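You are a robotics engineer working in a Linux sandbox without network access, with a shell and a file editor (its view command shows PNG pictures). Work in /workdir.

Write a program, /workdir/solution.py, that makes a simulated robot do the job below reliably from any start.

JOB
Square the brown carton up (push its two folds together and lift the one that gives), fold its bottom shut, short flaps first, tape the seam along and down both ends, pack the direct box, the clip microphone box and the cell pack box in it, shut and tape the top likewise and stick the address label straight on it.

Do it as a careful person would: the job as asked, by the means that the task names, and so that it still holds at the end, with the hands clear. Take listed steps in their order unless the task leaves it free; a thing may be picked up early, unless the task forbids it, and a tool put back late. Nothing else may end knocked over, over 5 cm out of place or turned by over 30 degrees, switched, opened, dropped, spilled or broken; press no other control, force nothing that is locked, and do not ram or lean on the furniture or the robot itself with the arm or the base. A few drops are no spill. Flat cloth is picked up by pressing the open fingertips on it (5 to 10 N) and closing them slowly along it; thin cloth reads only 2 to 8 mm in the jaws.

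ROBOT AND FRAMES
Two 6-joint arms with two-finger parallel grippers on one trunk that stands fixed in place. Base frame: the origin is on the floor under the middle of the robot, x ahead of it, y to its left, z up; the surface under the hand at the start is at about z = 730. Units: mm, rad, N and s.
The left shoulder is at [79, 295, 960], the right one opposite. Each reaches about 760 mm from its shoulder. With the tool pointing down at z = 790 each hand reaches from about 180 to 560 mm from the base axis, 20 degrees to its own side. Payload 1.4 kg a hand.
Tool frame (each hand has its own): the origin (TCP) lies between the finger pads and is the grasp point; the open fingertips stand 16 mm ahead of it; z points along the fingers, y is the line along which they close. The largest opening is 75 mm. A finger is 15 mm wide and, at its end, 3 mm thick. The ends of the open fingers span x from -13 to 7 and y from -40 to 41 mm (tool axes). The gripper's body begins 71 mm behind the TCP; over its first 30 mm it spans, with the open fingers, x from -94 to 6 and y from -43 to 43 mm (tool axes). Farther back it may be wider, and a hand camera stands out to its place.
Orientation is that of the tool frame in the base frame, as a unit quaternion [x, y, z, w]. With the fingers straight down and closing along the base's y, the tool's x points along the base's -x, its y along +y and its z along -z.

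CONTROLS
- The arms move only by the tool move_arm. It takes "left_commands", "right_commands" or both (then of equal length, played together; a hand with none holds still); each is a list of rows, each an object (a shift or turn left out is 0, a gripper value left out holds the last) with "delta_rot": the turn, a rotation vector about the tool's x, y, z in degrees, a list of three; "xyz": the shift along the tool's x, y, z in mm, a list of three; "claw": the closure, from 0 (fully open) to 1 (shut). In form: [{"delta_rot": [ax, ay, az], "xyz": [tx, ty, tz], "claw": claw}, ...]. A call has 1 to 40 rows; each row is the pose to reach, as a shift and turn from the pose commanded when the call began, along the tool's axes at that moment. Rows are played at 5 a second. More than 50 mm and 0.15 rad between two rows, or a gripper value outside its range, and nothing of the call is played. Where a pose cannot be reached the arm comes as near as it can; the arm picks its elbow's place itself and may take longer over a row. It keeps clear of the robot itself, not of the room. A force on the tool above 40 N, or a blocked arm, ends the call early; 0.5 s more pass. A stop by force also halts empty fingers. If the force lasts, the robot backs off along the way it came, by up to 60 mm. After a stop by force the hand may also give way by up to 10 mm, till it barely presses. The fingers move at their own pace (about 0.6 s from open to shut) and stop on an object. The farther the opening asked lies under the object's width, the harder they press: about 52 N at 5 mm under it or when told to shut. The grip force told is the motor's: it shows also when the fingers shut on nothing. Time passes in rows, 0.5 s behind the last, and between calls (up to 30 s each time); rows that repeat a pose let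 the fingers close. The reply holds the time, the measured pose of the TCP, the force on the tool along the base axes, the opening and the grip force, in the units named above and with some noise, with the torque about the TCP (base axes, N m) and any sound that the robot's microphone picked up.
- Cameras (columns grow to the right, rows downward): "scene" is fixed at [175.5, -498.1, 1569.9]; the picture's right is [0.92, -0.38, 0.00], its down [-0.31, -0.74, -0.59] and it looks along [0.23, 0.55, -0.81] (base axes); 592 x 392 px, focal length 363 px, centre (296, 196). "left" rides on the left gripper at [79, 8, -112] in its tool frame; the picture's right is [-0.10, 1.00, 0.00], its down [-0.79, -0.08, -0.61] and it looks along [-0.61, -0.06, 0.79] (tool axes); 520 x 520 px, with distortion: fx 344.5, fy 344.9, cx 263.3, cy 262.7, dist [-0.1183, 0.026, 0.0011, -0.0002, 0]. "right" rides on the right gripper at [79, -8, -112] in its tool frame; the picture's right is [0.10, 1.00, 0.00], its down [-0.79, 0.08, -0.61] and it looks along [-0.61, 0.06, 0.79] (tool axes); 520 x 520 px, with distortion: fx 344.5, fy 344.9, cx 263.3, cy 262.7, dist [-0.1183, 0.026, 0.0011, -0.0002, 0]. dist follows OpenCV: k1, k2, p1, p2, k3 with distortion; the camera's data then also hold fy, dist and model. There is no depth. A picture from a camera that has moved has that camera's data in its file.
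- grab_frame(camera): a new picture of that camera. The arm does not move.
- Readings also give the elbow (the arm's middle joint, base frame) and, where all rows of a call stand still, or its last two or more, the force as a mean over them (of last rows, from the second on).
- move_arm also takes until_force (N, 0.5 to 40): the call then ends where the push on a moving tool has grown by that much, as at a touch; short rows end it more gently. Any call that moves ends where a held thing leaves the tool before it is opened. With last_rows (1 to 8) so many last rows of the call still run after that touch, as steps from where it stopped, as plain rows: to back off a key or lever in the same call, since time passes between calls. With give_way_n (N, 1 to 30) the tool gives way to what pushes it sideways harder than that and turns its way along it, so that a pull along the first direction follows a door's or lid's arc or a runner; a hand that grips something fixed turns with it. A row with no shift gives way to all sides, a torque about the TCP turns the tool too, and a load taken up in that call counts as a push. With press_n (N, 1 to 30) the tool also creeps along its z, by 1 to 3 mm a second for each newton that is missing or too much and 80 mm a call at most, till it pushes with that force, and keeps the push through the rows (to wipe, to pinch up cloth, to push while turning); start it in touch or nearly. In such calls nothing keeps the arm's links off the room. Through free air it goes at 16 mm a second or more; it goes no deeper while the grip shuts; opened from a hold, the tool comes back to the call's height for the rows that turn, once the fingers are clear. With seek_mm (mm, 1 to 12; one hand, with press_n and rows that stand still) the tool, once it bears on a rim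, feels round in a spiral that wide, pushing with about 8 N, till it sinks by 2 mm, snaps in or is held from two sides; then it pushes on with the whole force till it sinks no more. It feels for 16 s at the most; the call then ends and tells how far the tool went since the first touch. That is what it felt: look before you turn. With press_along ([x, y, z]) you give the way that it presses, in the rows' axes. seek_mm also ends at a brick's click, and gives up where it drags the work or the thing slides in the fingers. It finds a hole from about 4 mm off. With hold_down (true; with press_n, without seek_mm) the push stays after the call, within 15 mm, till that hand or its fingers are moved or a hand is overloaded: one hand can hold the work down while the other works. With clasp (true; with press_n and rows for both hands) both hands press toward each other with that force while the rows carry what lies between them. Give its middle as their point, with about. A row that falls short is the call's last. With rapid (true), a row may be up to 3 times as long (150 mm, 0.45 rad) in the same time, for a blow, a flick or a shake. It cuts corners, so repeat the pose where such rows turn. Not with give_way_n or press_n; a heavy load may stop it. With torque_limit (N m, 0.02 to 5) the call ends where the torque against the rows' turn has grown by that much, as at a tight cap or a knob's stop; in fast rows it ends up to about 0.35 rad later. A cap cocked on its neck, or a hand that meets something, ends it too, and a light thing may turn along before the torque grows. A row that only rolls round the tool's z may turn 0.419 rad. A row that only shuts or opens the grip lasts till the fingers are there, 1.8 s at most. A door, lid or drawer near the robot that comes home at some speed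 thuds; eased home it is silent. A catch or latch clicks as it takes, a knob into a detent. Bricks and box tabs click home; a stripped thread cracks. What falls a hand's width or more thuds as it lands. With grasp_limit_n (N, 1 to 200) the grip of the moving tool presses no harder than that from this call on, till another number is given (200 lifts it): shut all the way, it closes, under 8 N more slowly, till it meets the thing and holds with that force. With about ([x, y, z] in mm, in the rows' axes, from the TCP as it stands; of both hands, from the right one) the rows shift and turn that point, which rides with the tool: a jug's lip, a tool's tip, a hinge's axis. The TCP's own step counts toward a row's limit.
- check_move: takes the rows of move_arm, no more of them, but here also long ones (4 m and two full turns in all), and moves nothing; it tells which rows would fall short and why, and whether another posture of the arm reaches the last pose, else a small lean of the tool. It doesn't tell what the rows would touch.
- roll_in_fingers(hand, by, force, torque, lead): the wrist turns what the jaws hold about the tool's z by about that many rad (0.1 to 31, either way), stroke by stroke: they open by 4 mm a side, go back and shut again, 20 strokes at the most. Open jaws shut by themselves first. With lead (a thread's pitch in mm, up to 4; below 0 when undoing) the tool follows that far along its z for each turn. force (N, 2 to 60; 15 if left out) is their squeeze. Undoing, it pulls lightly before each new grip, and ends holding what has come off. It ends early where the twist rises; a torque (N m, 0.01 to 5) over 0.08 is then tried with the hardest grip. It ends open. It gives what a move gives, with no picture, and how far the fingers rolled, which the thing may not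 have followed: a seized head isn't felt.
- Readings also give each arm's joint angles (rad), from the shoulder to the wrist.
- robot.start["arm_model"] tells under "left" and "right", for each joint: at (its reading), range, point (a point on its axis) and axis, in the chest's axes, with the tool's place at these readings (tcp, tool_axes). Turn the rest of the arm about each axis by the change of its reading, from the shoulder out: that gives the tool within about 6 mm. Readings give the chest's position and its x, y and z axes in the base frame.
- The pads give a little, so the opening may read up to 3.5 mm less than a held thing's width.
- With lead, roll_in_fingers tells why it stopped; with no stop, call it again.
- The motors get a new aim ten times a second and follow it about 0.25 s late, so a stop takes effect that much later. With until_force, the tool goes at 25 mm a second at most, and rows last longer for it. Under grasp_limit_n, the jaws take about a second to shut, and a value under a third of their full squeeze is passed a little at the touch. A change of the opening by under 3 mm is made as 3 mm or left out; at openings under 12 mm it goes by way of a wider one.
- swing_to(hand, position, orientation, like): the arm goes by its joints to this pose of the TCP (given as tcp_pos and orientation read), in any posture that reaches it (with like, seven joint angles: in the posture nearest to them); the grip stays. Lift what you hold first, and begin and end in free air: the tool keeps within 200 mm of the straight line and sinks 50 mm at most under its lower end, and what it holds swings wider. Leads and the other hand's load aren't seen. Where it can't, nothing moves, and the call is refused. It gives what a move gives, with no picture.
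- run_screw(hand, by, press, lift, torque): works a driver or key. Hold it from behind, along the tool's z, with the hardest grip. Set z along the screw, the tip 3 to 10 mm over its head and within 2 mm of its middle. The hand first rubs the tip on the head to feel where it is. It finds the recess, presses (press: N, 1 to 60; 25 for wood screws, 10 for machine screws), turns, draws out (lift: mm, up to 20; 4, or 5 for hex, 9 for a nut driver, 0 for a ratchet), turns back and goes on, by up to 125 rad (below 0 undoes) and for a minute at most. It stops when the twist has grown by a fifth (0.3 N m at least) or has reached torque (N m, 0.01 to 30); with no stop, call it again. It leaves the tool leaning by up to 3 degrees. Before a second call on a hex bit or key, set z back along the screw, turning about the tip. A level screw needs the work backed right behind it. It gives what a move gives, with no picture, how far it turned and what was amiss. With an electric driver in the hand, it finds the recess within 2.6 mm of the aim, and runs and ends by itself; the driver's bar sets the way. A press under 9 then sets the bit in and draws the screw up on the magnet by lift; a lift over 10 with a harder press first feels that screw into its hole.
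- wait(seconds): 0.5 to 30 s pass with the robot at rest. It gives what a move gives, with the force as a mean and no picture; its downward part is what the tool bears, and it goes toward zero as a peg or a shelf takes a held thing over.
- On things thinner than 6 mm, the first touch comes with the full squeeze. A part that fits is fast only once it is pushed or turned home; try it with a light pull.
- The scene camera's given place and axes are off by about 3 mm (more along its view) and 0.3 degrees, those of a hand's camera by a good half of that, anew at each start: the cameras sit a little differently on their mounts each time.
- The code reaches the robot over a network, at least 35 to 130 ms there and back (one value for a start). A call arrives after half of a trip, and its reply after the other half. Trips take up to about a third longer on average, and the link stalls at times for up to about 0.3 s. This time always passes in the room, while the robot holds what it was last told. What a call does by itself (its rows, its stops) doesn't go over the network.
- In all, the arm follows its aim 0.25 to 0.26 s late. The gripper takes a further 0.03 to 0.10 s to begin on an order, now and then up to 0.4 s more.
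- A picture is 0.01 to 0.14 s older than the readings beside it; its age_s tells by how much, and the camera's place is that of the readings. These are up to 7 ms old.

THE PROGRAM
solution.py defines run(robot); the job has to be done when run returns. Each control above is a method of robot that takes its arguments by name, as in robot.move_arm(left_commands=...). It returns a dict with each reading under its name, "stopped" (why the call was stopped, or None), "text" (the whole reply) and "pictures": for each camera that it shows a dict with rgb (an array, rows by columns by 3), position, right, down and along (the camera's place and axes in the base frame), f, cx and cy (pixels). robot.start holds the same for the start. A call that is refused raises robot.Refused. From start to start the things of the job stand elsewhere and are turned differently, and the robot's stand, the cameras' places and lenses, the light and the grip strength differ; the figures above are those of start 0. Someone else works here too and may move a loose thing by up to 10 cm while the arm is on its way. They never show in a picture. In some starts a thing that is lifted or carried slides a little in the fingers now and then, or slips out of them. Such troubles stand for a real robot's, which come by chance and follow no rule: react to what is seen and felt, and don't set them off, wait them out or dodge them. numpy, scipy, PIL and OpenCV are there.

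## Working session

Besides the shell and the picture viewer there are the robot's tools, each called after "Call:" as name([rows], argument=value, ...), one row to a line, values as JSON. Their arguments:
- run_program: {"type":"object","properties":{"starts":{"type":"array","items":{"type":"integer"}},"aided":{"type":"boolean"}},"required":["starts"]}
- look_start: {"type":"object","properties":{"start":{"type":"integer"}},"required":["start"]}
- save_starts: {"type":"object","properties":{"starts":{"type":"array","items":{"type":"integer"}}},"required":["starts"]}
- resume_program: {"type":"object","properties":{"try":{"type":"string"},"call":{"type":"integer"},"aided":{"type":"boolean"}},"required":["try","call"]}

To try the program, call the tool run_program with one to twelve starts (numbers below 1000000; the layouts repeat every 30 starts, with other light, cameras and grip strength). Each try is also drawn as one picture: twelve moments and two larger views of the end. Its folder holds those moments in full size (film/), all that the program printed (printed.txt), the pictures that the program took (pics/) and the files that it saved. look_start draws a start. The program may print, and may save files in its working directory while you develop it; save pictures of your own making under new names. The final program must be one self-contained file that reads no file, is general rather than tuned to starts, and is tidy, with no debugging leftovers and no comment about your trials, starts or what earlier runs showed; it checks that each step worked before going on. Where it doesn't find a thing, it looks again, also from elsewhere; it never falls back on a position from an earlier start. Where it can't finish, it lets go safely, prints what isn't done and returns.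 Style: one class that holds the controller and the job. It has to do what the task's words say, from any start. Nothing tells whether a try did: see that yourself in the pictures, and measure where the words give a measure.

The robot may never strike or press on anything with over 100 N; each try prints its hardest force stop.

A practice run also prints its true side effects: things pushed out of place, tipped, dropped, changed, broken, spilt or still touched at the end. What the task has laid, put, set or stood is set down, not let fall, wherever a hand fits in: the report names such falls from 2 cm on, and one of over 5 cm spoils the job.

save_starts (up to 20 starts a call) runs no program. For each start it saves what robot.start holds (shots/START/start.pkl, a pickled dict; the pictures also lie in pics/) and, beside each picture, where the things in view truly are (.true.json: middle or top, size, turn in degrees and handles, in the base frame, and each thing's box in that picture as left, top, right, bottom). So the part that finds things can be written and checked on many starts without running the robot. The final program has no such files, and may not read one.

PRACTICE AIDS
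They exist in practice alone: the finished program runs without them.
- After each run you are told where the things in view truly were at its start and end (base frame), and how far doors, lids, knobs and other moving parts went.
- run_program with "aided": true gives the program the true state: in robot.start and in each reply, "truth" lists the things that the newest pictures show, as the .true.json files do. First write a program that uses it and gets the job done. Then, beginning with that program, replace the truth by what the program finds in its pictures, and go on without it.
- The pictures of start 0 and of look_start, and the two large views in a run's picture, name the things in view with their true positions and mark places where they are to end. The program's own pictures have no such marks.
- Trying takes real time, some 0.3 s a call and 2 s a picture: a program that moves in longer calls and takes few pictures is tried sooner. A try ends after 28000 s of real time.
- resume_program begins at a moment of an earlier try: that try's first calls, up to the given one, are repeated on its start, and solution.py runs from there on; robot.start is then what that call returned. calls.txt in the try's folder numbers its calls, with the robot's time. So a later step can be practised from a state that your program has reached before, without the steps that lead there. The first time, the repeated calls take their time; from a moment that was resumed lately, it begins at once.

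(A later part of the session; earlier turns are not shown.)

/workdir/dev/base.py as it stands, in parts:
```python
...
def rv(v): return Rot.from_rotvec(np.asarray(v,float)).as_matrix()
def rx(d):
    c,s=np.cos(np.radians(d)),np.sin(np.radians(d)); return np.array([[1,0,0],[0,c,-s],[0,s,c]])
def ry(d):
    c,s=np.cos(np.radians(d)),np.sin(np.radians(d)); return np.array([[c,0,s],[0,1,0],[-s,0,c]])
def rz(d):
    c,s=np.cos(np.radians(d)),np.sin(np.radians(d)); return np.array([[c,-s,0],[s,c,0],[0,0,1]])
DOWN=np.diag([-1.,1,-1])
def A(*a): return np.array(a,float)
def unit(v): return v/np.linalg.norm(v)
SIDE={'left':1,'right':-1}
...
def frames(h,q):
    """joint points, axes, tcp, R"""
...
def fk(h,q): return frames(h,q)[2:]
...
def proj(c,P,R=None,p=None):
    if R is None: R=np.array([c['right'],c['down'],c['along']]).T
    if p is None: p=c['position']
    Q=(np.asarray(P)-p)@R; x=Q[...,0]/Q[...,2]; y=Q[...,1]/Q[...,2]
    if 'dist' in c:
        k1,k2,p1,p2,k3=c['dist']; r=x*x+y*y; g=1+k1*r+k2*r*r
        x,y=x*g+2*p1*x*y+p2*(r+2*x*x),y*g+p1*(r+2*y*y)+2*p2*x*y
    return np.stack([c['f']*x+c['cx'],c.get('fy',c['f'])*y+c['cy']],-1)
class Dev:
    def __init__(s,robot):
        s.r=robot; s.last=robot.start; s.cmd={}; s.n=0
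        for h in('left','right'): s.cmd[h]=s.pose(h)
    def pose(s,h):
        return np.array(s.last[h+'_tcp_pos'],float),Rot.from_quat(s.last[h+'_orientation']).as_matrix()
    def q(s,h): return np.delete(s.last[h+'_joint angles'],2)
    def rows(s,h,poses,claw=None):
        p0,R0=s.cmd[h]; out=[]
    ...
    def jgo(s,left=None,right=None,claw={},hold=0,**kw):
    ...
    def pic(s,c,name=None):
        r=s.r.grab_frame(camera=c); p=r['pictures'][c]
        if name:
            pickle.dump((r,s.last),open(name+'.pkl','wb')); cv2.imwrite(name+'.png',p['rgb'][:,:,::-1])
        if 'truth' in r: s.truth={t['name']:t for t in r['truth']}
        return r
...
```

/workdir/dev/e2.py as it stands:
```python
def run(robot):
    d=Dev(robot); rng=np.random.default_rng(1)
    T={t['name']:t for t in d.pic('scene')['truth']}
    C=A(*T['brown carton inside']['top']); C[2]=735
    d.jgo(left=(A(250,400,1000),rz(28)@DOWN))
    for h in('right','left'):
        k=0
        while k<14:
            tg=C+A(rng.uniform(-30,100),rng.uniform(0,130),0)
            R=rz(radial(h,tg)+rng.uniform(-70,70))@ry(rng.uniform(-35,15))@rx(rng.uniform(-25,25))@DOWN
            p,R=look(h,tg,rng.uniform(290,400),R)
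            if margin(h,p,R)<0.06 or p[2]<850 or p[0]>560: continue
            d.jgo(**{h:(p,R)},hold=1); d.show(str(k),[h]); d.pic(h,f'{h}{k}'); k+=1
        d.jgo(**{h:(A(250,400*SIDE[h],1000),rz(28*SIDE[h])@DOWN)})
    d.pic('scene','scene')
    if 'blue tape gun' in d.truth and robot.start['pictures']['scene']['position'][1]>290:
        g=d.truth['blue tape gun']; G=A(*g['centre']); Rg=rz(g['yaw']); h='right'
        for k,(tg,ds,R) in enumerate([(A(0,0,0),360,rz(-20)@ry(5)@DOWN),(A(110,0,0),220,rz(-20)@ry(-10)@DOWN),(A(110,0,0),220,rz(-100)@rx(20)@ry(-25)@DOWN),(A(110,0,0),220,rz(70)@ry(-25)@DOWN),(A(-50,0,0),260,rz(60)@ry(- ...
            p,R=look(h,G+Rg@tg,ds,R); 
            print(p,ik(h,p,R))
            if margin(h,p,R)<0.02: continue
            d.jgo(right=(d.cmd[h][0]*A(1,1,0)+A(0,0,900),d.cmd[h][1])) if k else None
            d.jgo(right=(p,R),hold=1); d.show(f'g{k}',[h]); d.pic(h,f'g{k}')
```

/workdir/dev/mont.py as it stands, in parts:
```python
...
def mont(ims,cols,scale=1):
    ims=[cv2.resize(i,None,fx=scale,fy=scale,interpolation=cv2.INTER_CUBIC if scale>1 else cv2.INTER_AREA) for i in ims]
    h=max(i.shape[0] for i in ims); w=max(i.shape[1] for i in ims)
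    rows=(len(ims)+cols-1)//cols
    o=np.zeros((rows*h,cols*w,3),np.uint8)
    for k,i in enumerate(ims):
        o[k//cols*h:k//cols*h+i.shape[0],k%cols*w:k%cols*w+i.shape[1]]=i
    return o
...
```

View /workdir/view/a.png

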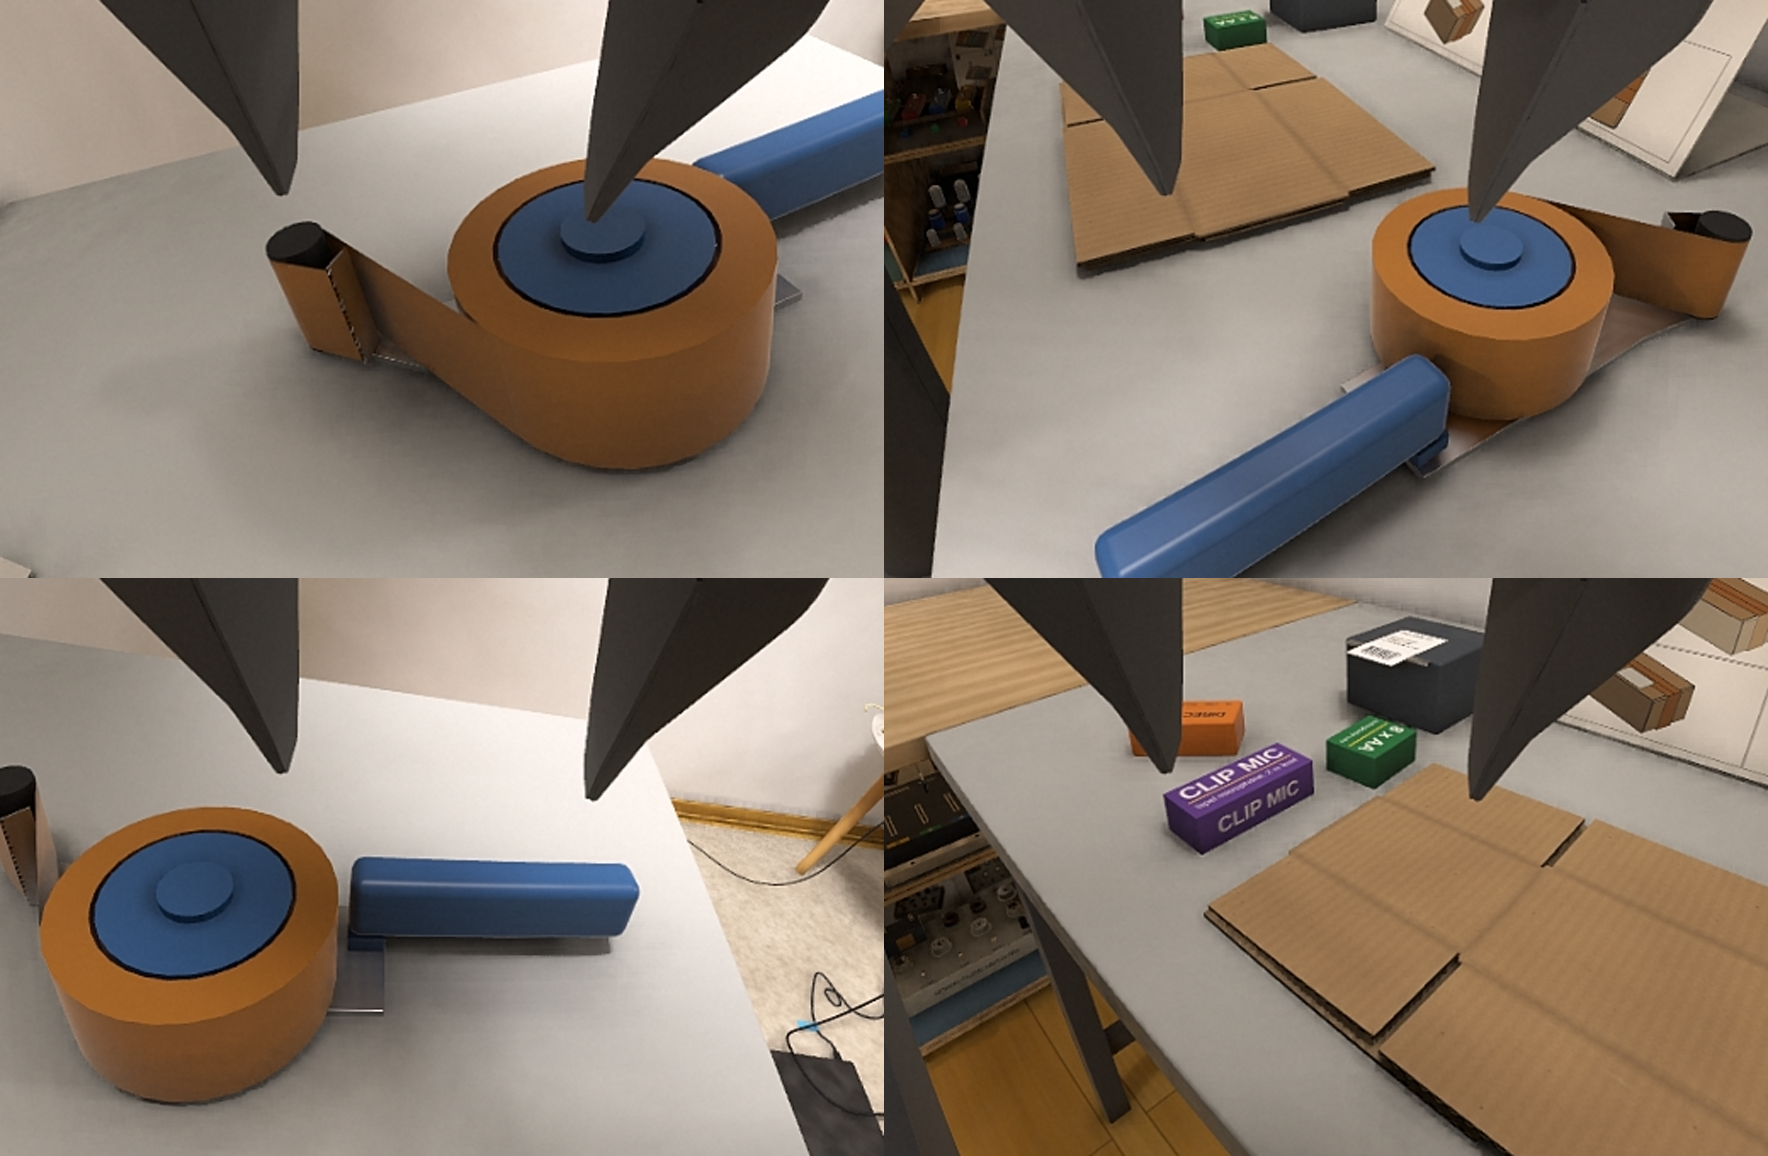

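```bash
cd /workdir; cat > dev/fitcal.py <<'E'
import sys,pickle; sys.path.insert(0,'dev')
from base import *
from scipy.optimize import least_squares, minimize
from scipy import ndimage as ndi
def gmask():
    o={}
    for h in SIDE:
        ims=np.array([pickle.load(open(f'shots/{s}/start.pkl','rb'))['pictures'][h]['rgb'].max(2) for s in range(40)])
        m=(np.percentile(ims,80,axis=0)<112).astype(np.uint8)
        o[h]=cv2.dilate(m,np.ones((13,13)))>0
    return o
if os.path.exists('dev/gmask.pkl'): GM=pickle.load(open('dev/gmask.pkl','rb'))
else: GM=gmask(); pickle.dump(GM,open('dev/gmask.pkl','wb'))
def boxpts(c,size,yaw):
    S=np.array([[a,b,k] for k in(-.5,.5) for a,b in((-.5,-.5),(.5,-.5),(.5,.5),(-.5,.5))])
    return (S*size)@rz(yaw).T+c
def model(T):
    t=T['brown carton inside']; Rz=rz(t['yaw']); c=A(*t['top'])+Rz@A(0,45,0); c[2]=730
    solids=[boxpts(A(0,0,1.7),A(200,242,3.4),0)@Rz.T+c,boxpts(A(140,0,10.8),A(200,242,3.4),0)@Rz.T+c,boxpts(A(-30,0,8),A(140,234,3.4),0)@Rz.T+c]
    for n in('direct box','clip microphone box','cell pack box'):
        if n in T: solids.append(boxpts(T[n]['centre'],T[n]['size'],T[n]['yaw']))
    return solids
E_=[(0,1),(1,2),(2,3),(3,0),(4,5),(5,6),(6,7),(7,4),(0,4),(1,5),(2,6),(3,7)]
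FACES=[(0,3,2,1),(4,5,6,7),(0,1,5,4),(1,2,6,5),(2,3,7,6),(3,0,4,7)]
def dense(P,n=6): return np.concatenate([P[a]+(P[b]-P[a])*np.linspace(0,1,n)[:,None] for a,b in E_])
def valid(c,P,R,p):
    Q=(P-p)@R; return (Q[:,2]>30)&(np.hypot(Q[:,0],Q[:,1])<1.45*Q[:,2])
def rend(c,solids,R,p,sc=0.25):
    m=np.zeros((int(520*sc),int(520*sc)),np.uint8)
    for P in solids:
        D=dense(P,12); D=D[valid(c,D,R,p)]
        if len(D)<3: continue
        cv2.fillConvexPoly(m,cv2.convexHull((proj(c,D,R,p)*sc*16).astype(np.int32)),1,shift=4)
    return m
def fit(c,h,T,dbg=None):
    im=c['rgb'].astype(np.float32)+8; ch=im/im.sum(2,keepdims=True)
    R0=np.array([c['right'],c['down'],c['along']]).T; p0=c['position']; solids=model(T)
    g=np.median(ch[:300][(~GM[h][:300])&(np.abs(ch[:300,:,0]-ch[:300,:,2])<.09)],0)
    col=np.linalg.norm(ch-g,axis=2); M=cv2.resize((col>.06).astype(np.float32),(130,130),interpolation=cv2.INTER_AREA); ok=cv2.resize((~GM[h]).astype(np.float32),(130,130),interpolation=cv2.INTER_AREA)
    best=(-1e9,)
    def sc(w):
        m=rend(c,solids,R0@rv(np.radians(w)),p0); ring=cv2.dilate(m,np.ones((7,7)))-m
        return ((M-.5)*ok*(m.astype(float)-ring*1.5)).sum()
    for a in range(-8,9,2):
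        for b in range(-8,9,2):
            for e in(-4,0,4):
                v=sc(A(a,b,e))
                if v>best[0]: best=(v,A(a,b,e))
    R=R0@rv(np.radians(best[1])); p=p0.copy()
    F=np.dstack([ch*400,np.log(im.sum(2))*40]); F=cv2.GaussianBlur(F,(0,0),.8)
    for hw in(14,10,6,4,3):
        X=[];D=[]
        for k,P in enumerate(solids):
            vis=[np.cross(P[f[1]]-P[f[0]],P[f[2]]-P[f[1]])@(p-P[f[0]])>0 for f in FACES]
            for a,b in E_:
                nv=sum(v for v,f in zip(vis,FACES) if a in f and b in f)
                if k<3:
                    if k==0 or a<4 or (k==1 and (a,b)==(7,4)) or (k==2 and (a,b)==(5,6)): continue
                elif nv!=1: continue
                n=max(2,int(np.linalg.norm(P[a]-P[b])/5))
                for t in (np.arange(n)+.5)/n: X.append(P[a]+(P[b]-P[a])*t); D.append(unit(P[b]-P[a]))
        X=np.array(X);D=np.array(D); v=valid(c,X,R,p); X=X[v];D=D[v]
        U=proj(c,X,R,p); Tn=proj(c,X+D,R,p)-U; N=np.c_[-Tn[:,1],Tn[:,0]]/np.linalg.norm(Tn,axis=1)[:,None]
        v=(U.min(1)>5)&(U.max(1)<514); X,U,N=X[v],U[v],N[v]; v=~GM[h][U[:,1].astype(int),U[:,0].astype(int)]; X,U,N=X[v],U[v],N[v]
        s=np.arange(-hw-1,hw+1.1,.5); G=(U[:,None]+N[:,None]*s[None,:,None]).astype(np.float32)
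        prof=cv2.remap(F,G[...,0],G[...,1],cv2.INTER_LINEAR,borderMode=cv2.BORDER_REPLICATE); gr=np.linalg.norm(prof[:,4:]-prof[:,:-4],axis=2)
        i=gr.argmax(1); v=(gr.max(1)>8)&(i>0)&(i<gr.shape[1]-1); i=np.clip(i,1,gr.shape[1]-2); r=np.arange(len(i))
        a,b,e=gr[r,i-1],gr[r,i],gr[r,i+1]; off=s[2:-2][i]+.25*(a-e)/(a-2*b+e-1e-6)
        V=(U+N*off[:,None])[v]; X=X[v]; N=N[v]
        def res(x): return np.r_[((proj(c,X,R@rv(x[:3]),p+x[3:]*300)-V)*N).sum(1),(p+x[3:]*300-p0)/30]
        f=least_squares(res,np.zeros(6),loss='cauchy',f_scale=hw/5); R=R@rv(f.x[:3]); p=p+f.x[3:]*300
    if dbg is not None:
        o=c['rgb'][:,:,::-1].copy()
        for u in proj(c,X,R,p): cv2.circle(o,tuple(u.round().astype(int)),1,(0,255,0),-1)
        dbg.append(o[:350])
    return R,p,np.median(np.abs(f.fun[:-3])),(X,V,N)
if __name__=='__main__':
    from mont import mont
    out=[]
    for run in sys.argv[1:]:
      dbg=[]
      T={t['name']:t for t in pickle.load(open(f'{run}/scene.pkl','rb'))[0]['truth']}
      for h in('right','left'):
        for k in range(14):
            r,last=pickle.load(open(f'{run}/{h}{k}.pkl','rb')); c=r['pictures'][h]
            R,p,e,obs=fit(c,h,T,dbg); R0=np.array([c['right'],c['down'],c['along']]).T
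            tp=A(*last[h+'_tcp_pos']); tR=Rot.from_quat(last[h+'_orientation']).as_matrix()
            dR=R@R0.T; tcp=p+dR@(tp-c['position']); w=np.degrees(Rot.from_matrix(dR).as_rotvec())
            q=np.delete(last[h+'_joint angles'],2)
            print(h[0],k,'q',q.round(1),'rot(tool)',(tR.T@w).round(1),'tcp err(base)',(tcp-tp).round(0),'(tool)',(tR.T@(tcp-tp)).round(0),f'{e:.2f} {len(obs[0])}')
            out.append((run,h,q,c,obs,R,p,e))
      cv2.imwrite('view/a.png',mont(dbg[:12],4,.8))
    pickle.dump(out,open('dev/cal.pkl','wb'))
E
python3 dev/fitcal.py runs/005_start16 runs/005_start46
```

```text
r 0 q [ 0.2  0.2  2.   0.6  1.1 -0.4] rot(tool) [-2.   4.5  0.6] tcp err(base) [  7.  -6. -14.] (tool) [  6. -11.  10.] 0.54 260
r 1 q [ 0.4  0.1  1.7  1.1  1.3 -0.8] rot(tool) [-2.8  3.2 -0.3] tcp err(base) [  5.  -9. -13.] (tool) [11. -7. 10.] 0.54 276
r 2 q [0.9 0.4 1.4 1.  1.9 0.2] rot(tool) [ 1.7  4.4 -3. ] tcp err(base) [  8. -15.  -5.] (tool) [  5. -15.   8.] 0.33 256
r 3 q [ 0.6 -0.4  2.3  0.6  1.4 -0.1] rot(tool) [ 1.7  5.7 -0.2] tcp err(base) [ 3. -4. -7.] (tool) [ 4. -6.  5.] 0.53 272
r 4 q [ 0.5  0.6  1.   1.4  1.4 -0.9] rot(tool) [-3.5  3.6 -0.8] tcp err(base) [ 4. -5. -9.] (tool) [ 6. -5.  8.] 0.73 284
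r 5 q [ 0.2  0.1  1.9  0.7  1.1 -0.5] rot(tool) [-2.5  4.3  0.6] tcp err(base) [  7.  -4. -13.] (tool) [  6. -10.  11.] 0.63 284
r 6 q [ 0.4  0.8  0.9  1.2  1.1 -0.6] rot(tool) [0.2 4.7 2. ] tcp err(base) [-8. -6. -4.] (tool) [10.  4.  1.] 0.49 219
r 7 q [ 0.3  0.2  1.8  0.7  1.3 -0.9] rot(tool) [-1.6  4.4  0.5] tcp err(base) [ -3.   5. -11.] (tool) [ 1.  6. 11.] 0.64 266
r 8 q [0.9 0.2 2.  0.6 2.1 0.6] rot(tool) [ 3.8  2.7 -3.4] tcp err(base) [  8. -13.  -8.] (tool) [  1. -12.  11.] 0.36 255
r 9 q [ 0.5  0.8  1.   1.2  1.3 -0.9] rot(tool) [-1.8  3.2  0.6] tcp err(base) [ -4. -12.  -9.] (tool) [15.  2.  5.] 0.46 248
r 10 q [0.9 0.6 1.2 1.2 2.1 1. ] rot(tool) [ 4.3 -0.3 -3.2] tcp err(base) [  2. -15.  -5.] (tool) [  0. -13.   9.] 0.27 232
r 11 q [0.4 0.4 1.5 1.  1.5 0.2] rot(tool) [ 2.9  4.5 -0.2] tcp err(base) [ 1. -6. -5.] (tool) [ 2. -6.  4.] 0.42 248
r 12 q [ 0.7  0.6  1.3  1.   1.4 -0.6] rot(tool) [-1.4  3.9 -0.6] tcp err(base) [  3. -13. -12.] (tool) [15. -6.  8.] 0.60 252
r 13 q [0.9 0.3 1.6 1.1 1.9 0.8] rot(tool) [ 4.6  2.1 -2.5] tcp err(base) [  7. -15.  -2.] (tool) [ -5. -15.   6.] 0.29 315
l 0 q [ 0.6  0.2  1.5  1.   1.5 -0. ] rot(tool) [ 0.9  3.5 -0.7] tcp err(base) [ 5.  7. -2.] (tool) [0. 9. 1.] 0.40 324
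l 1 q [0.9 0.4 1.4 1.1 1.9 0.8] rot(tool) [-2.3  3.3  0.8] tcp err(base) [ 5. 11. -1.] (tool) [-4. 11.  3.] 0.42 286
l 2 q [ 0.8  0.2  2.   0.6  1.6 -1. ] rot(tool) [ 3.9  0.8 -0.1] tcp err(base) [ 5.  8. -7.] (tool) [10. -0.  5.] 0.25 229
l 3 q [1.1 0.6 1.2 1.2 1.9 0.4] rot(tool) [-0.8  3.8  0.9] tcp err(base) [ 9. 13. -4.] (tool) [ 2. 14.  7.] 0.31 302
l 4 q [0.8 0.7 1.2 1.1 2.  0.5] rot(tool) [-1.1  4.   1.1] tcp err(base) [ 7. 11. -3.] (tool) [-2. 11.  7.] 0.43 206
l 5 q [0.6 0.5 1.2 1.3 1.3 0.2] rot(tool) [ 0.3  3.4 -1.5] tcp err(base) [ 7.  9. -3.] (tool) [-3. 11.  0.] 0.35 265
l 6 q [ 0.4  0.8  1.1  1.1  1.1 -1.1] rot(tool) [ 2.4  0.  -1.4] tcp err(base) [ 0.  5. -1.] (tool) [ 5.  0. -1.] 0.35 262
l 7 q [ 0.9  0.6  1.   1.4  1.8 -0.9] rot(tool) [3.6 0.5 0.5] tcp err(base) [  6.  10. -11.] (tool) [10.  1. 12.] 0.35 276
l 8 q [0.7 0.5 1.2 1.2 1.5 0.1] rot(tool) [ 1.   3.3 -0.3] tcp err(base) [ 7. 10. -6.] (tool) [ 1. 12.  5.] 0.31 280
l 9 q [0.9 0.4 1.6 0.8 2.  1. ] rot(tool) [-2.9  2.7  1.4] tcp err(base) [ 5. 13. -6.] (tool) [-3. 12.  8.] 0.27 233
l 10 q [ 1.   0.2  2.2  0.1  1.7 -0.5] rot(tool) [2.3 3.  0.3] tcp err(base) [ 8. 10. -8.] (tool) [13.  6.  6.] 0.34 210
l 11 q [0.6 0.3 2.  0.2 1.3 0.1] rot(tool) [ 0.2  3.1 -1. ] tcp err(base) [ 5.  9. -7.] (tool) [ 4. 11.  2.] 0.37 275
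l 12 q [0.8 0.  1.9 0.8 1.7 0.8] rot(tool) [-2.3  3.1  0.2] tcp err(base) [ 4. 11. -4.] (tool) [-2. 12.  3.] 0.42 373
l 13 q [ 0.8  0.7  0.9  1.3  1.6 -0. ] rot(tool) [ 1.   3.2 -0.1] tcp err(base) [ 6. 10. -5.] (tool) [ 4. 12.  4.] 0.30 247
r 0 q [ 0.3  0.2  2.   0.6  1.1 -0.4] rot(tool) [-2.4  4.7  0.6] tcp err(base) [ 11.  -7. -12.] (tool) [  3. -15.   9.] 0.54 254
r 1 q [ 0.4  0.1  1.8  1.1  1.3 -0.8] rot(tool) [-3.   3.1 -0.3] tcp err(base) [  7.  -9. -12.] (tool) [ 11. -10.   9.] 0.58 275
r 2 q [0.9 0.4 1.4 1.  1.9 0.2] rot(tool) [ 1.4  4.6 -3.1] tcp err(base) [ 12. -14.  -3.] (tool) [  2. -16.   8.] 0.50 258
r 3 q [ 0.6 -0.4  2.3  0.6  1.4 -0. ] rot(tool) [1.6 6.2 0.2] tcp err(base) [ 7. -2. -4.] (tool) [-1. -6.  5.] 0.56 271
r 4 q [ 0.5  0.6  1.   1.4  1.4 -0.9] rot(tool) [-3.5  3.7 -0.9] tcp err(base) [ 6. -4. -9.] (tool) [ 5. -6.  8.] 0.79 273
r 5 q [ 0.2  0.1  1.9  0.7  1.1 -0.5] rot(tool) [-2.9  4.4  0.6] tcp err(base) [ 12.  -7. -12.] (tool) [  4. -15.  10.] 0.60 264
r 6 q [ 0.4  0.8  0.9  1.2  1.1 -0.6] rot(tool) [0.3 5.  2.1] tcp err(base) [-5. -5. -2.] (tool) [ 7.  2. -1.] 0.62 223
r 7 q [ 0.3  0.3  1.8  0.7  1.2 -0.9] rot(tool) [-1.6  4.6  0.7] tcp err(base) [-1.  7. -9.] (tool) [-2.  4. 11.] 0.80 263
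r 8 q [0.9 0.2 2.  0.6 2.1 0.6] rot(tool) [ 3.8  3.2 -3.5] tcp err(base) [ 11. -11.  -5.] (tool) [ -3. -12.  11.] 0.44 259
r 9 q [ 0.5  0.8  0.9  1.2  1.3 -0.9] rot(tool) [-1.9  3.2  0.6] tcp err(base) [ -2. -11.  -9.] (tool) [14.  0.  5.] 0.56 242
r 10 q [0.9 0.6 1.3 1.2 2.1 1. ] rot(tool) [ 4.  -0.2 -3.1] tcp err(base) [  4. -16.  -3.] (tool) [ -3. -14.   9.] 0.29 228
r 11 q [0.4 0.4 1.5 1.  1.5 0.2] rot(tool) [3.7 4.3 0.4] tcp err(base) [-0. -3. -2.] (tool) [ 1. -3.  1.] 0.42 247
r 12 q [ 0.7  0.5  1.3  1.   1.4 -0.6] rot(tool) [-1.7  3.9 -0.5] tcp err(base) [  7. -12. -11.] (tool) [ 12. -10.   8.] 0.63 246
r 13 q [0.9 0.3 1.6 1.1 1.9 0.8] rot(tool) [ 4.3  2.5 -2.3] tcp err(base) [ 13. -15.  -1.] (tool) [-10. -15.   8.] 0.32 313
l 0 q [ 0.6  0.2  1.5  1.   1.5 -0. ] rot(tool) [ 1.4  3.7 -0.7] tcp err(base) [ 5.  7. -4.] (tool) [1. 9. 3.] 0.35 312
l 1 q [0.9 0.4 1.5 1.1 1.9 0.8] rot(tool) [-1.9  3.7  0.8] tcp err(base) [ 4. 10. -1.] (tool) [-3. 10.  3.] 0.35 267
l 2 q [ 0.8  0.2  2.   0.6  1.6 -1. ] rot(tool) [3.6 0.9 0.1] tcp err(base) [  4.   9. -11.] (tool) [11. -3.  8.] 0.39 240
l 3 q [1.1 0.6 1.1 1.2 1.9 0.4] rot(tool) [-0.5  4.1  0.9] tcp err(base) [ 8. 13. -5.] (tool) [ 3. 13.  8.] 0.40 307
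l 4 q [0.8 0.7 1.2 1.1 2.  0.5] rot(tool) [-0.4  4.5  1.1] tcp err(base) [ 7. 11. -3.] (tool) [-1. 12.  7.] 0.49 200
l 5 q [0.6 0.5 1.2 1.3 1.3 0.2] rot(tool) [ 0.6  3.6 -1.6] tcp err(base) [ 5.  8. -3.] (tool) [-1. 10.  0.] 0.35 265
l 6 q [ 0.4  0.8  1.1  1.1  1.1 -1.1] rot(tool) [ 2.6  0.2 -1.5] tcp err(base) [-0.  7. -3.] (tool) [ 8. -0. -1.] 0.42 267
l 7 q [ 0.9  0.6  1.   1.4  1.8 -0.9] rot(tool) [4.5 0.8 0.5] tcp err(base) [  8.  11. -10.] (tool) [12.  3. 12.] 0.31 280
l 8 q [0.7 0.5 1.2 1.2 1.5 0.1] rot(tool) [ 1.4  3.4 -0.3] tcp err(base) [ 5. 11. -8.] (tool) [ 3. 13.  7.] 0.32 270
l 9 q [0.9 0.4 1.6 0.8 2.  1. ] rot(tool) [-2.4  2.7  1.5] tcp err(base) [ 4. 12. -8.] (tool) [-1. 12.  9.] 0.32 231
l 10 q [ 1.   0.2  2.2  0.2  1.7 -0.5] rot(tool) [3.2 1.7 1.2] tcp err(base) [ 15.  14. -16.] (tool) [20. 11. 13.] 0.43 194
l 11 q [0.6 0.3 2.  0.2 1.3 0.1] rot(tool) [ 0.5  3.2 -1.2] tcp err(base) [ 4.  9. -9.] (tool) [ 5. 12.  3.] 0.43 269
l 12 q [0.8 0.  1.9 0.8 1.7 0.8] rot(tool) [-2.1  3.2  0.2] tcp err(base) [ 3. 10. -5.] (tool) [-1. 11.  4.] 0.48 366
l 13 q [ 0.8  0.7  0.9  1.3  1.6 -0. ] rot(tool) [ 1.4  3.5 -0.4] tcp err(base) [ 6. 11. -5.] (tool) [ 5. 12.  5.] 0.34 249
```

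View /workdir/view/a.png

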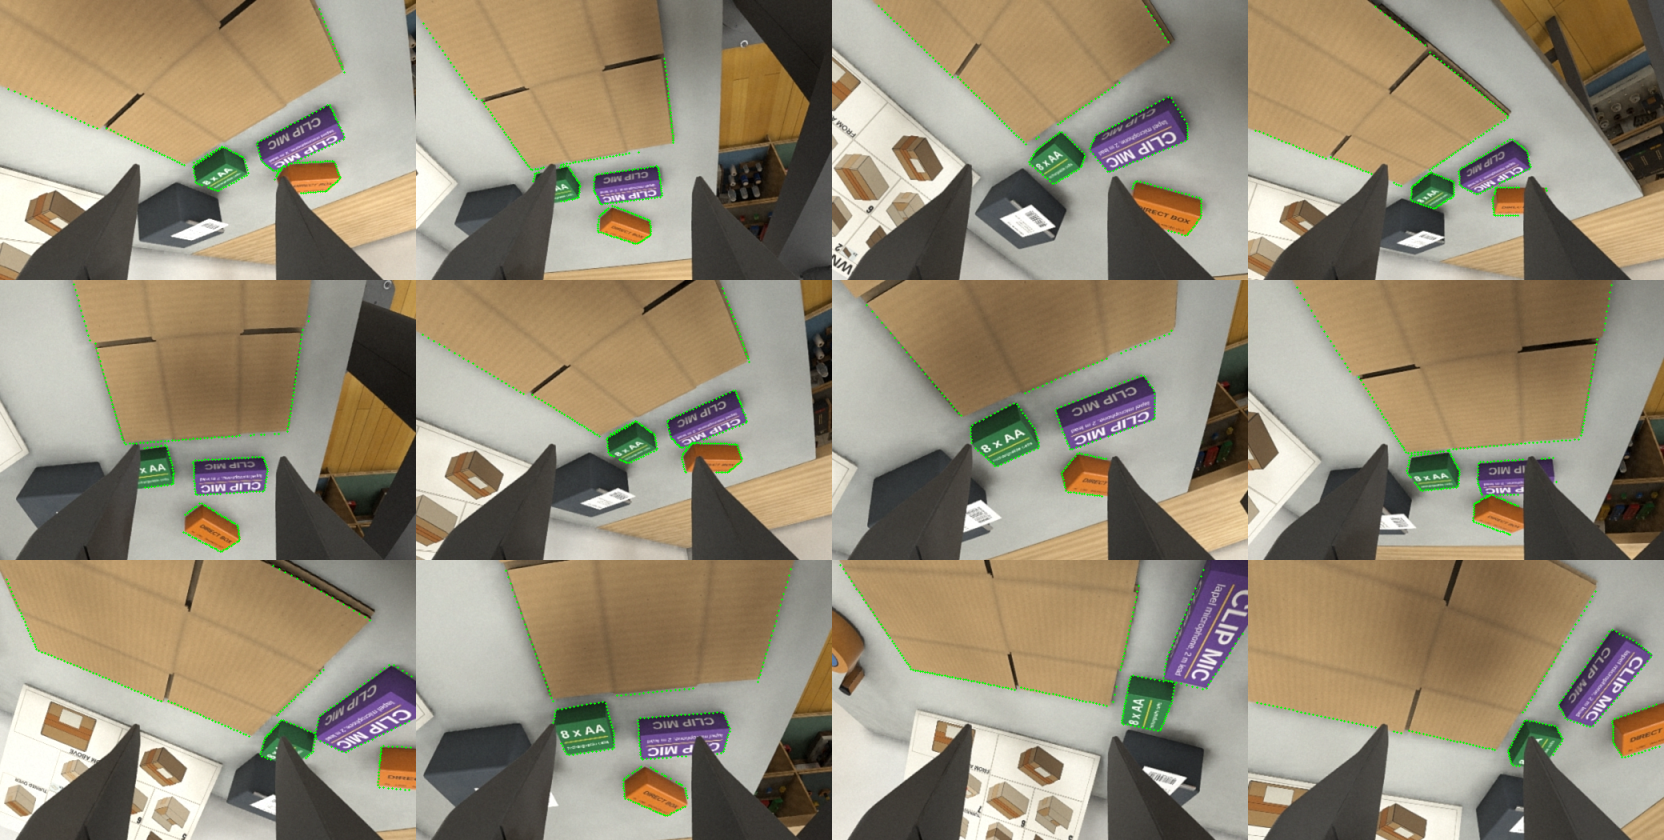

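```bash
cd /workdir; python3 - <<'E'
import re
s=open('dev/base.py').read()
s=s.replace("class Dev:","import sys\nif os.path.exists('.link'): sys.stdout=open('log.txt','w',buffering=1)\nclass Dev:")
open('dev/base.py','w').write(s)
s=open('dev/e2.py').read()
s=s[:s.index("    if 'blue tape gun' in")]
s=s.replace("rng=np.random.default_rng(1)","rng=np.random.default_rng(int(robot.start['left_tcp_pos'][1]))").replace("rng.uniform(-70,70))@ry(rng.uniform(-35,15))@rx(rng.uniform(-25,25))","rng.uniform(-110,110))@ry(rng.uniform(-50,25))@rx(rng.uniform(-40,40))").replace("A(rng.uniform(-30,100),rng.uniform(0,130),0)","A(rng.uniform(-30,100),rng.uniform(60,180),0)")
s=s.replace("    T={t['name']:t for t in d.pic('scene')['truth']}\n","    d.jgo(left=(A(250,400,1000),rz(28)@DOWN),right=(A(250,-400,1000),rz(-28)@DOWN))\n    T={t['name']:t for t in d.pic('scene')['truth']}\n").replace("    d.jgo(left=(A(250,400,1000),rz(28)@DOWN))\n","").replace("p[2]<850","p[2]<870")
open('dev/e2.py','w').write(s)
E
cat dev/base.py dev/e2.py > solution.py
```

```text
(no output)
```

Call:
run_program(starts=[25,28], aided=true)

```text
start 25: the program ran to its end; ended at 109 s after 61 calls; force stops 0; side effects: none; picture: runs/006_start25/film.png
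truly, at the start (base frame, mm): direct box middle [419.0, 144.0, 748.0], turned -176.0 degrees; brown carton inside top [393.0, -186.0, 803.0], turned -90.0 degrees; clip microphone box middle [376.0, 4.0, 746.0], turned 80.0 degrees; cell pack box middle [495.0, 60.0, 745.0], turned -84.0 degrees; address label middle [621.0, 4.0, 805.0], turned -90.0 degrees; brown carton left bottom flap middle [356.0, -156.0, 738.0], turned to 0.0 degrees (shut 90.0, open 0.0); brown carton front bottom flap middle [352.0, -186.0, 732.0], turned to 0.0 degrees (shut 90.0, open 0.0); brown carton left wall middle [438.0, -156.0, 738.0], turned to 2.0 degrees (shut 90.0, open 0.0); brown carton back bottom flap middle [352.0, -326.0, 741.0], turned to 0.0 degrees (shut 90.0, open 0.0); brown carton back wall middle [438.0, -326.0, 741.0], turned to 178.0 degrees (shut 90.0, open 0.0); brown carton left top flap middle [520.0, -156.0, 738.0], turned to 0.0 degrees (shut 90.0, open 0.0); brown carton front top flap middle [524.0, -186.0, 732.0], turned to 0.0 degrees (shut 90.0, open 0.0); brown carton back top flap middle [524.0, -326.0, 741.0], turned to 0.0 degrees (shut 90.0, open 0.0)
truly, at the end (base frame, mm): brown carton middle [438.0, -186.0, 732.0], turned -90.0 degrees; direct box middle [419.0, 144.0, 748.0], turned -176.0 degrees; brown carton inside top [393.0, -186.0, 803.0], turned -90.0 degrees; clip microphone box middle [376.0, 4.0, 746.0], turned 80.0 degrees; cell pack box middle [495.0, 60.0, 745.0], turned -84.0 degrees; address label middle [621.0, 4.0, 805.0], turned -90.0 degrees; brown carton back bottom flap middle [352.0, -326.0, 741.0], turned to 0.0 degrees (shut 90.0, open 0.0); brown carton back wall middle [438.0, -326.0, 741.0], turned to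 178.0 degrees (shut 90.0, open 0.0); brown carton front bottom flap middle [352.0, -186.0, 732.0], turned to 0.0 degrees (shut 90.0, open 0.0); brown carton left bottom flap middle [356.0, -156.0, 738.0], turned to 0.0 degrees (shut 90.0, open 0.0); blue tape gun middle [462.0, -572.0, 759.0], turned 10.0 degrees; brown carton back top flap middle [524.0, -326.0, 741.0], turned to 0.0 degrees (shut 90.0, open 0.0); brown carton left wall middle [438.0, -156.0, 738.0], turned to 2.0 degrees (shut 90.0, open 0.0); brown carton front top flap middle [524.0, -186.0, 732.0], turned to 0.0 degrees (shut 90.0, open 0.0); brown carton left top flap middle [520.0, -156.0, 738.0], turned to 0.0 degrees (shut 90.0, open 0.0)
truly, parts that move: brown carton left bottom flap turns from 90 (shut) to 0 (open) degrees: 0 at the start, 0 to 0 on the way, 0 at the end; brown carton front bottom flap turns from 90 (shut) to 0 (open) degrees: 0 at the start, 0 to 0 on the way, 0 at the end; brown carton left wall turns from 90 (shut) to 0 (open) degrees: 2 at the start, 2 to 2 on the way, 2 at the end; brown carton back bottom flap turns from 90 (shut) to 0 (open) degrees: 0 at the start, 0 to 0 on the way, 0 at the end; brown carton back wall turns from 90 (shut) to 0 (open) degrees: 178 at the start, 178 to 178 on the way, 178 at the end; brown carton left top flap turns from 90 (shut) to 0 (open) degrees: 0 at the start, 0 to 0 on the way, 0 at the end; brown carton front top flap turns from 90 (shut) to 0 (open) degrees: 0 at the start, 0 to 0 on the way, 0 at the end; brown carton back top flap turns from 90 (shut) to 0 (open) degrees: 0 at the start, 0 to 0 on the way, 0 at the end

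start 28: the program ran to its end; ended at 88 s after 61 calls; force stops 0; side effects: none; picture: runs/006_start28/film.png
truly, at the start (base frame, mm): brown carton middle [438.0, -36.0, 732.0], turned -90.0 degrees; direct box middle [417.0, 293.0, 748.0], turned 174.0 degrees; brown carton inside top [393.0, -36.0, 803.0], turned -90.0 degrees; clip microphone box middle [318.0, 138.0, 746.0], turned 94.0 degrees; cell pack box middle [456.0, 139.0, 745.0], turned 41.0 degrees; address label middle [621.0, 154.0, 805.0], turned -90.0 degrees; brown carton back bottom flap middle [352.0, -176.0, 741.0], turned to 0.0 degrees (shut 90.0, open 0.0); brown carton front bottom flap middle [352.0, -36.0, 732.0], turned to 0.0 degrees (shut 90.0, open 0.0); brown carton left bottom flap middle [356.0, -6.0, 738.0], turned to 0.0 degrees (shut 90.0, open 0.0); brown carton back wall middle [438.0, -176.0, 741.0], turned to 178.0 degrees (shut 90.0, open 0.0); brown carton left wall middle [438.0, -6.0, 738.0], turned to 2.0 degrees (shut 90.0, open 0.0); brown carton back top flap middle [524.0, -176.0, 741.0], turned to 0.0 degrees (shut 90.0, open 0.0); brown carton front top flap middle [524.0, -36.0, 732.0], turned to 0.0 degrees (shut 90.0, open 0.0); brown carton left top flap middle [520.0, -6.0, 738.0], turned to 0.0 degrees (shut 90.0, open 0.0); blue tape gun middle [462.0, -422.0, 759.0], turned 10.0 degrees; label feeder middle [659.0, 154.0, 767.0], turned -90.0 degrees
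truly, at the end (base frame, mm): brown carton middle [438.0, -36.0, 732.0], turned -90.0 degrees; direct box middle [417.0, 293.0, 748.0], turned 174.0 degrees; brown carton inside top [393.0, -36.0, 803.0], turned -90.0 degrees; clip microphone box middle [318.0, 138.0, 746.0], turned 94.0 degrees; cell pack box middle [456.0, 139.0, 745.0], turned 41.0 degrees; address label middle [621.0, 154.0, 805.0], turned -90.0 degrees; blue tape gun middle [462.0, -422.0, 759.0], turned 10.0 degrees; brown carton right bottom flap middle [355.0, -206.0, 734.0], turned to -0.0 degrees (shut 90.0, open 0.0); brown carton back bottom flap middle [352.0, -176.0, 741.0], turned to 0.0 degrees (shut 90.0, open 0.0); brown carton right wall middle [438.0, -206.0, 734.0], turned to 2.0 degrees (shut 90.0, open 0.0); brown carton back wall middle [438.0, -176.0, 741.0], turned to 178.0 degrees (shut 90.0, open 0.0); brown carton right top flap middle [520.0, -206.0, 734.0], turned to -0.0 degrees (shut 90.0, open 0.0); brown carton back top flap middle [524.0, -176.0, 741.0], turned to 0.0 degrees (shut 90.0, open 0.0)
truly, parts that move: brown carton back bottom flap turns from 90 (shut) to 0 (open) degrees: 0 at the start, 0 to 0 on the way, 0 at the end; brown carton front bottom flap turns from 90 (shut) to 0 (open) degrees: 0 at the start, 0 to 0 on the way, 0 at the end; brown carton left bottom flap turns from 90 (shut) to 0 (open) degrees: 0 at the start, 0 to 0 on the way, 0 at the end; brown carton back wall turns from 90 (shut) to 0 (open) degrees: 178 at the start, 178 to 178 on the way, 178 at the end; brown carton left wall turns from 90 (shut) to 0 (open) degrees: 2 at the start, 2 to 2 on the way, 2 at the end; brown carton back top flap turns from 90 (shut) to 0 (open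) degrees: 0 at the start, 0 to 0 on the way, 0 at the end; brown carton front top flap turns from 90 (shut) to 0 (open) degrees: 0 at the start, 0 to 0 on the way, 0 at the end; brown carton left top flap turns from 90 (shut) to 0 (open) degrees: 0 at the start, 0 to 0 on the way, 0 at the end
```

```bash
cd /workdir; python3 dev/fitcal.py runs/005_start16 runs/005_start46 runs/006_start25 runs/006_start28 > dev/cal.txt; cat > dev/fitmodel.py <<'E'
import sys,pickle; sys.path.insert(0,'dev')
from base import *
from scipy.optimize import least_squares
D=pickle.load(open('dev/cal.pkl','rb'))
def grav(h,q):
    P,X,t,R=frames(h,q)
    com=[(P[1]+P[2])/2,(P[2]+P[3])/2,(P[3]+P[4])/2,P[4]+R[:,2]*60]; m=[1.4,1.0,0.6,0.9]; first=[1,2,3,5]
    tau=np.zeros(6)
    for c,mm,f in zip(com,m,first):
        for j in range(f+1): tau[j]+=X[j]@np.cross((c-P[j])/1000,A(0,0,-9.81*mm))
    return tau
def pred(h,q,c,x,mode):
    p0,R0=fk(h,q); Rc=np.array([c['right'],c['down'],c['along']]).T
    tau=grav(h,q)
    dq=x[:6].copy()
    if mode>=1: dq[1:5]+=x[12:16]*tau[1:5]
    if mode>=2: dq+=x[16:22]*(q-A(.6,.4,1.5,1,1.57,0))
    if mode>=3: dq[1:5]+=x[22:26]*np.tanh(tau[1:5]/.1)
    p,R=fk(h,q+dq)
    return p+R@(R0.T@(c['position']-p0)+x[9:12]*100),R@rv(x[6:9])@R0.T@Rc
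for mode in(0,1,2,3):
 for run in sorted({d[0] for d in D}):
  for h in SIDE:
    S=[d for d in D if d[0]==run and d[1]==h and d[7]<0.9 and len(d[4][0])>100]
    def res(x):
        r=[]
        for _,_,q,c,(X,V,N),R,p,e in S:
            pp,RR=pred(h,q,c,x,mode); r.append(((proj(c,X[::3],RR,pp)-V[::3])*N[::3]).sum(1))
        return np.r_[np.concatenate(r),x[6:9]/.002,x[9:12]/.01,x[12:]/.02]
    f=least_squares(res,np.zeros(26),loss='soft_l1')
    print(mode,run[-2:],h[0],len(S),'dq',np.degrees(f.x[:6]).round(1),'cam',np.degrees(f.x[6:9]).round(1),(f.x[9:12]*100).round(1),'k',np.degrees(f.x[12:[12,16,22,26][mode]]).round(1),'med %.2f'%np.median(np.abs(f.fun[:-20])))
E
python3 dev/fitmodel.py
```

```text
0 16 l 14 dq [-1.5  0.9 -0.2  2.3 -1.  -1.1] cam [-0.2  0.3  0. ] [-6.2  0.5  0.8] k [] med 1.17
0 16 r 14 dq [-0.4  1.1 -0.2  3.2  1.5 -1.2] cam [-0.1  0.2  0. ] [-6.9 -3.   2.1] k [] med 1.42
0 46 l 14 dq [-1.6  1.2 -0.6  2.5 -1.1 -1.2] cam [ 0.2  0.4 -0. ] [-4.3  0.8  1.3] k [] med 1.20
0 46 r 14 dq [-0.5  1.1 -0.1  3.   1.5 -1.2] cam [-0.4  0.4  0. ] [-9.8 -4.3  0.7] k [] med 1.51
0 25 l 14 dq [ 0.9  0.2 -0.1 -2.9 -0.3 -1.8] cam [-0.4 -0.4 -0. ] [ 2.3  0.4 -8.9] k [] med 1.39
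0 25 r 14 dq [-0.5  0.2 -0.3  0.9  0.8  0.2] cam [-0.4 -0.1  0. ] [ 4.3 -3.3  1. ] k [] med 1.19
0 28 l 14 dq [-0.8  0.1  0.5 -0.9 -1.6  1.1] cam [-0.4 -0.1  0. ] [ 1.3 -1.5 -3.4] k [] med 0.86
0 28 r 14 dq [-0.1  1.  -1.2 -0.4 -1.1 -4.4] cam [-0.  0.  0.] [-1.5 -0.6 -5.4] k [] med 0.95
1 16 l 14 dq [-1.5  3.   0.1  3.3 -1.2 -1.1] cam [-0.3  0.   0. ] [-4.   0.4 -0.4] k [-0.1 -0.4  0.4 -1. ] med 0.94
1 16 r 14 dq [-0.7  4.4 -3.3  4.5  1.3 -1.5] cam [0.  0.1 0. ] [-3.4 -1.   0.1] k [-0.1 -0.   0.6 -2.3] med 0.97
1 46 l 14 dq [-1.6  3.7 -1.2  3.6 -1.3 -1.2] cam [ 0.2  0.1 -0. ] [-1.8  0.9 -0.6] k [-0.1 -0.3  0.2 -1.1] med 0.91
1 46 r 14 dq [-0.9  4.9 -3.7  4.7  1.3 -1.7] cam [-0.3  0.2  0. ] [-5.7 -1.9  0.1] k [-0.1 -0.   0.7 -1.8] med 1.08
1 25 l 14 dq [ 1.1 -2.4  2.2 -3.7 -0.1 -2.1] cam [-0.4 -0.   0. ] [-0.6 -0.4 -4.8] k [ 0.1 -0.  -0.2  1.3] med 1.04
1 25 r 14 dq [-0.5  1.3 -0.7  1.7  0.8  0.3] cam [-0.3 -0.1  0. ] [ 3.8 -2.3  1. ] k [-0.  -0.2  1.1 -1. ] med 0.87
1 28 l 14 dq [-0.9 -1.   1.5 -1.3 -1.6  0.9] cam [-0.3  0.   0. ] [ 0.4 -0.6 -2.2] k [ 0.1 -0.1  0.7  0. ] med 0.72
1 28 r 14 dq [-0.   0.  -1.2 -0.6 -1.  -4.4] cam [-0. -0.  0.] [-1.3 -0.5 -3. ] k [0.  0.1 0.1 0.7] med 0.88
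2 16 l 14 dq [-1.4  1.4  1.1  3.3 -1.3 -1.3] cam [-0.2 -0.2 -0. ] [-3.1  0.7 -2.6] k [ 0.2 -0.7  0.8  5.3 -1.3 -1.8  0.6  1.   2.6  0. ] med 0.80
2 16 r 14 dq [-0.8  7.1 -8.4  5.8  1.3 -1.5] cam [ 0.1 -0.3 -0. ] [-0.   1.1 -1.2] k [-0.3  0.7 -1.6 -5.9 -1.3  0.3 -0.4 -1.2 -2.2 -0. ] med 0.87
2 46 l 14 dq [-1.5  2.7 -0.1  3.5 -1.3 -1.3] cam [ 0.1 -0.2 -0. ] [-1.1  1.  -2.8] k [ 0.1 -0.6  1.   1.2 -1.4 -0.9  0.9  1.4  0.6  0. ] med 0.78
2 46 r 14 dq [-1.   9.3 -9.3  5.9  1.3 -1.7] cam [-0.1 -0.3 -0. ] [-1.9  0.7 -1.7] k [-0.5  0.8 -1.7 -7.6 -1.6  1.4 -0.7 -1.5 -3.3 -0.1] med 1.06
2 25 l 14 dq [ 1.1 -0.6  3.7 -4.6  0.  -2.1] cam [-0.5  0.2  0. ] [-1.8 -0.6 -6.2] k [-0.1 -0.2  0.1  0.   0.4  1.2 -0.3  0.3 -0.1  0.1] med 0.94
2 25 r 14 dq [-0.5 -1.6 -1.7  2.2  0.7  0.3] cam [-0.2 -0.2  0. ] [ 4.  -2.   0.5] k [ 0.4 -0.1  0.3 -0.4 -0.4 -3.   0.  -0.4  0.   0. ] med 0.82
2 28 l 14 dq [-0.9 -2.9  2.  -1.  -1.6  1. ] cam [-0.3 -0.1  0. ] [ 0.9 -0.4 -2.3] k [ 0.4 -0.3  1.   1.  -0.3 -1.8  0.4  0.5  0.2  0. ] med 0.71
2 28 r 14 dq [-0.1  1.3  0.8 -1.8 -1.  -4.4] cam [0.1 0.2 0. ] [-2.6 -0.2 -3.9] k [-0.2  0.  -0.1  1.5  0.4  0.6 -0.9 -0.5  0.7 -0.1] med 0.83
3 16 l 14 dq [-1.4  0.4  3.5 -3.1 -1.3 -1.3] cam [-0.3 -0.1 -0. ] [-3.6  0.6 -2.6] k [ 0.3 -1.1 -0.6  6.7 -1.2 -2.1  1.3  1.2  3.3  0.1 -0.  -0.   7.  -0. ] med 0.75
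3 16 r 14 dq [-0.8  6.7 -8.1  5.5  1.2 -1.5] cam [ 0.1 -0.4 -0. ] [ 0.1  1.  -0.7] k [-0.2  0.6 -1.1 -9.  -1.4  0.2 -0.2 -0.8 -3.1 -0.1 -0.   0.   0.3  0.3] med 0.86
3 46 l 14 dq [-1.5  2.4  2.2 -2.6 -1.4 -1.4] cam [ 0.1 -0.1 -0. ] [-1.5  0.6 -2.8] k [ 0.1 -1.  -0.   2.1 -1.3 -0.7  1.4  1.7  0.9  0.  -0.  -0.   6.5 -0. ] med 0.74
3 46 r 14 dq [-1.   8.9 -9.1  5.7  1.2 -1.7] cam [-0.1 -0.3  0. ] [-1.6  0.6 -1.1] k [ -0.5   0.7  -1.3 -11.1  -1.6   1.3  -0.4  -1.1  -4.4  -0.1  -0.    0.    0.3   0.3] med 0.99
3 25 l 14 dq [ 1.1  0.2  3.5 -4.7  0.  -2.1] cam [-0.5  0.2  0. ] [-1.7 -0.6 -6.5] k [-0.2 -0.1  0.1  0.3  0.2  1.9 -0.4  0.2  0.5  0.1  0.  -0.   0.   0.3] med 0.93
3 25 r 14 dq [-0.6  1.7 -2.7  2.5  0.7  0.3] cam [-0.3 -0.2  0. ] [ 4.1 -2.2  1.1] k [-0.   0.  -0.  -0.7 -0.4 -0.4 -0.3 -0.7  0.2  0.1 -0.  -0.   0.3  0.2] med 0.82
3 28 l 14 dq [-0.8 -0.9  0.  -0.8 -1.6  1. ] cam [-0.3 -0.1  0. ] [ 1.1 -0.3 -2.8] k [ 0.1  0.  -0.5  0.9 -0.3 -0.1  0.5  0.1  0.5 -0.   0.  -0.   0.3  0.1] med 0.68
3 28 r 14 dq [-0.1  1.1  0.9 -2.1 -1.  -4.4] cam [0.  0.2 0. ] [-2.7 -0.3 -3.1] k [-0.2 -0.  -0.   1.5  0.4  0.6 -0.8 -0.4  0.8 -0.1 -0.   0.   0.3  0.1] med 0.83
```

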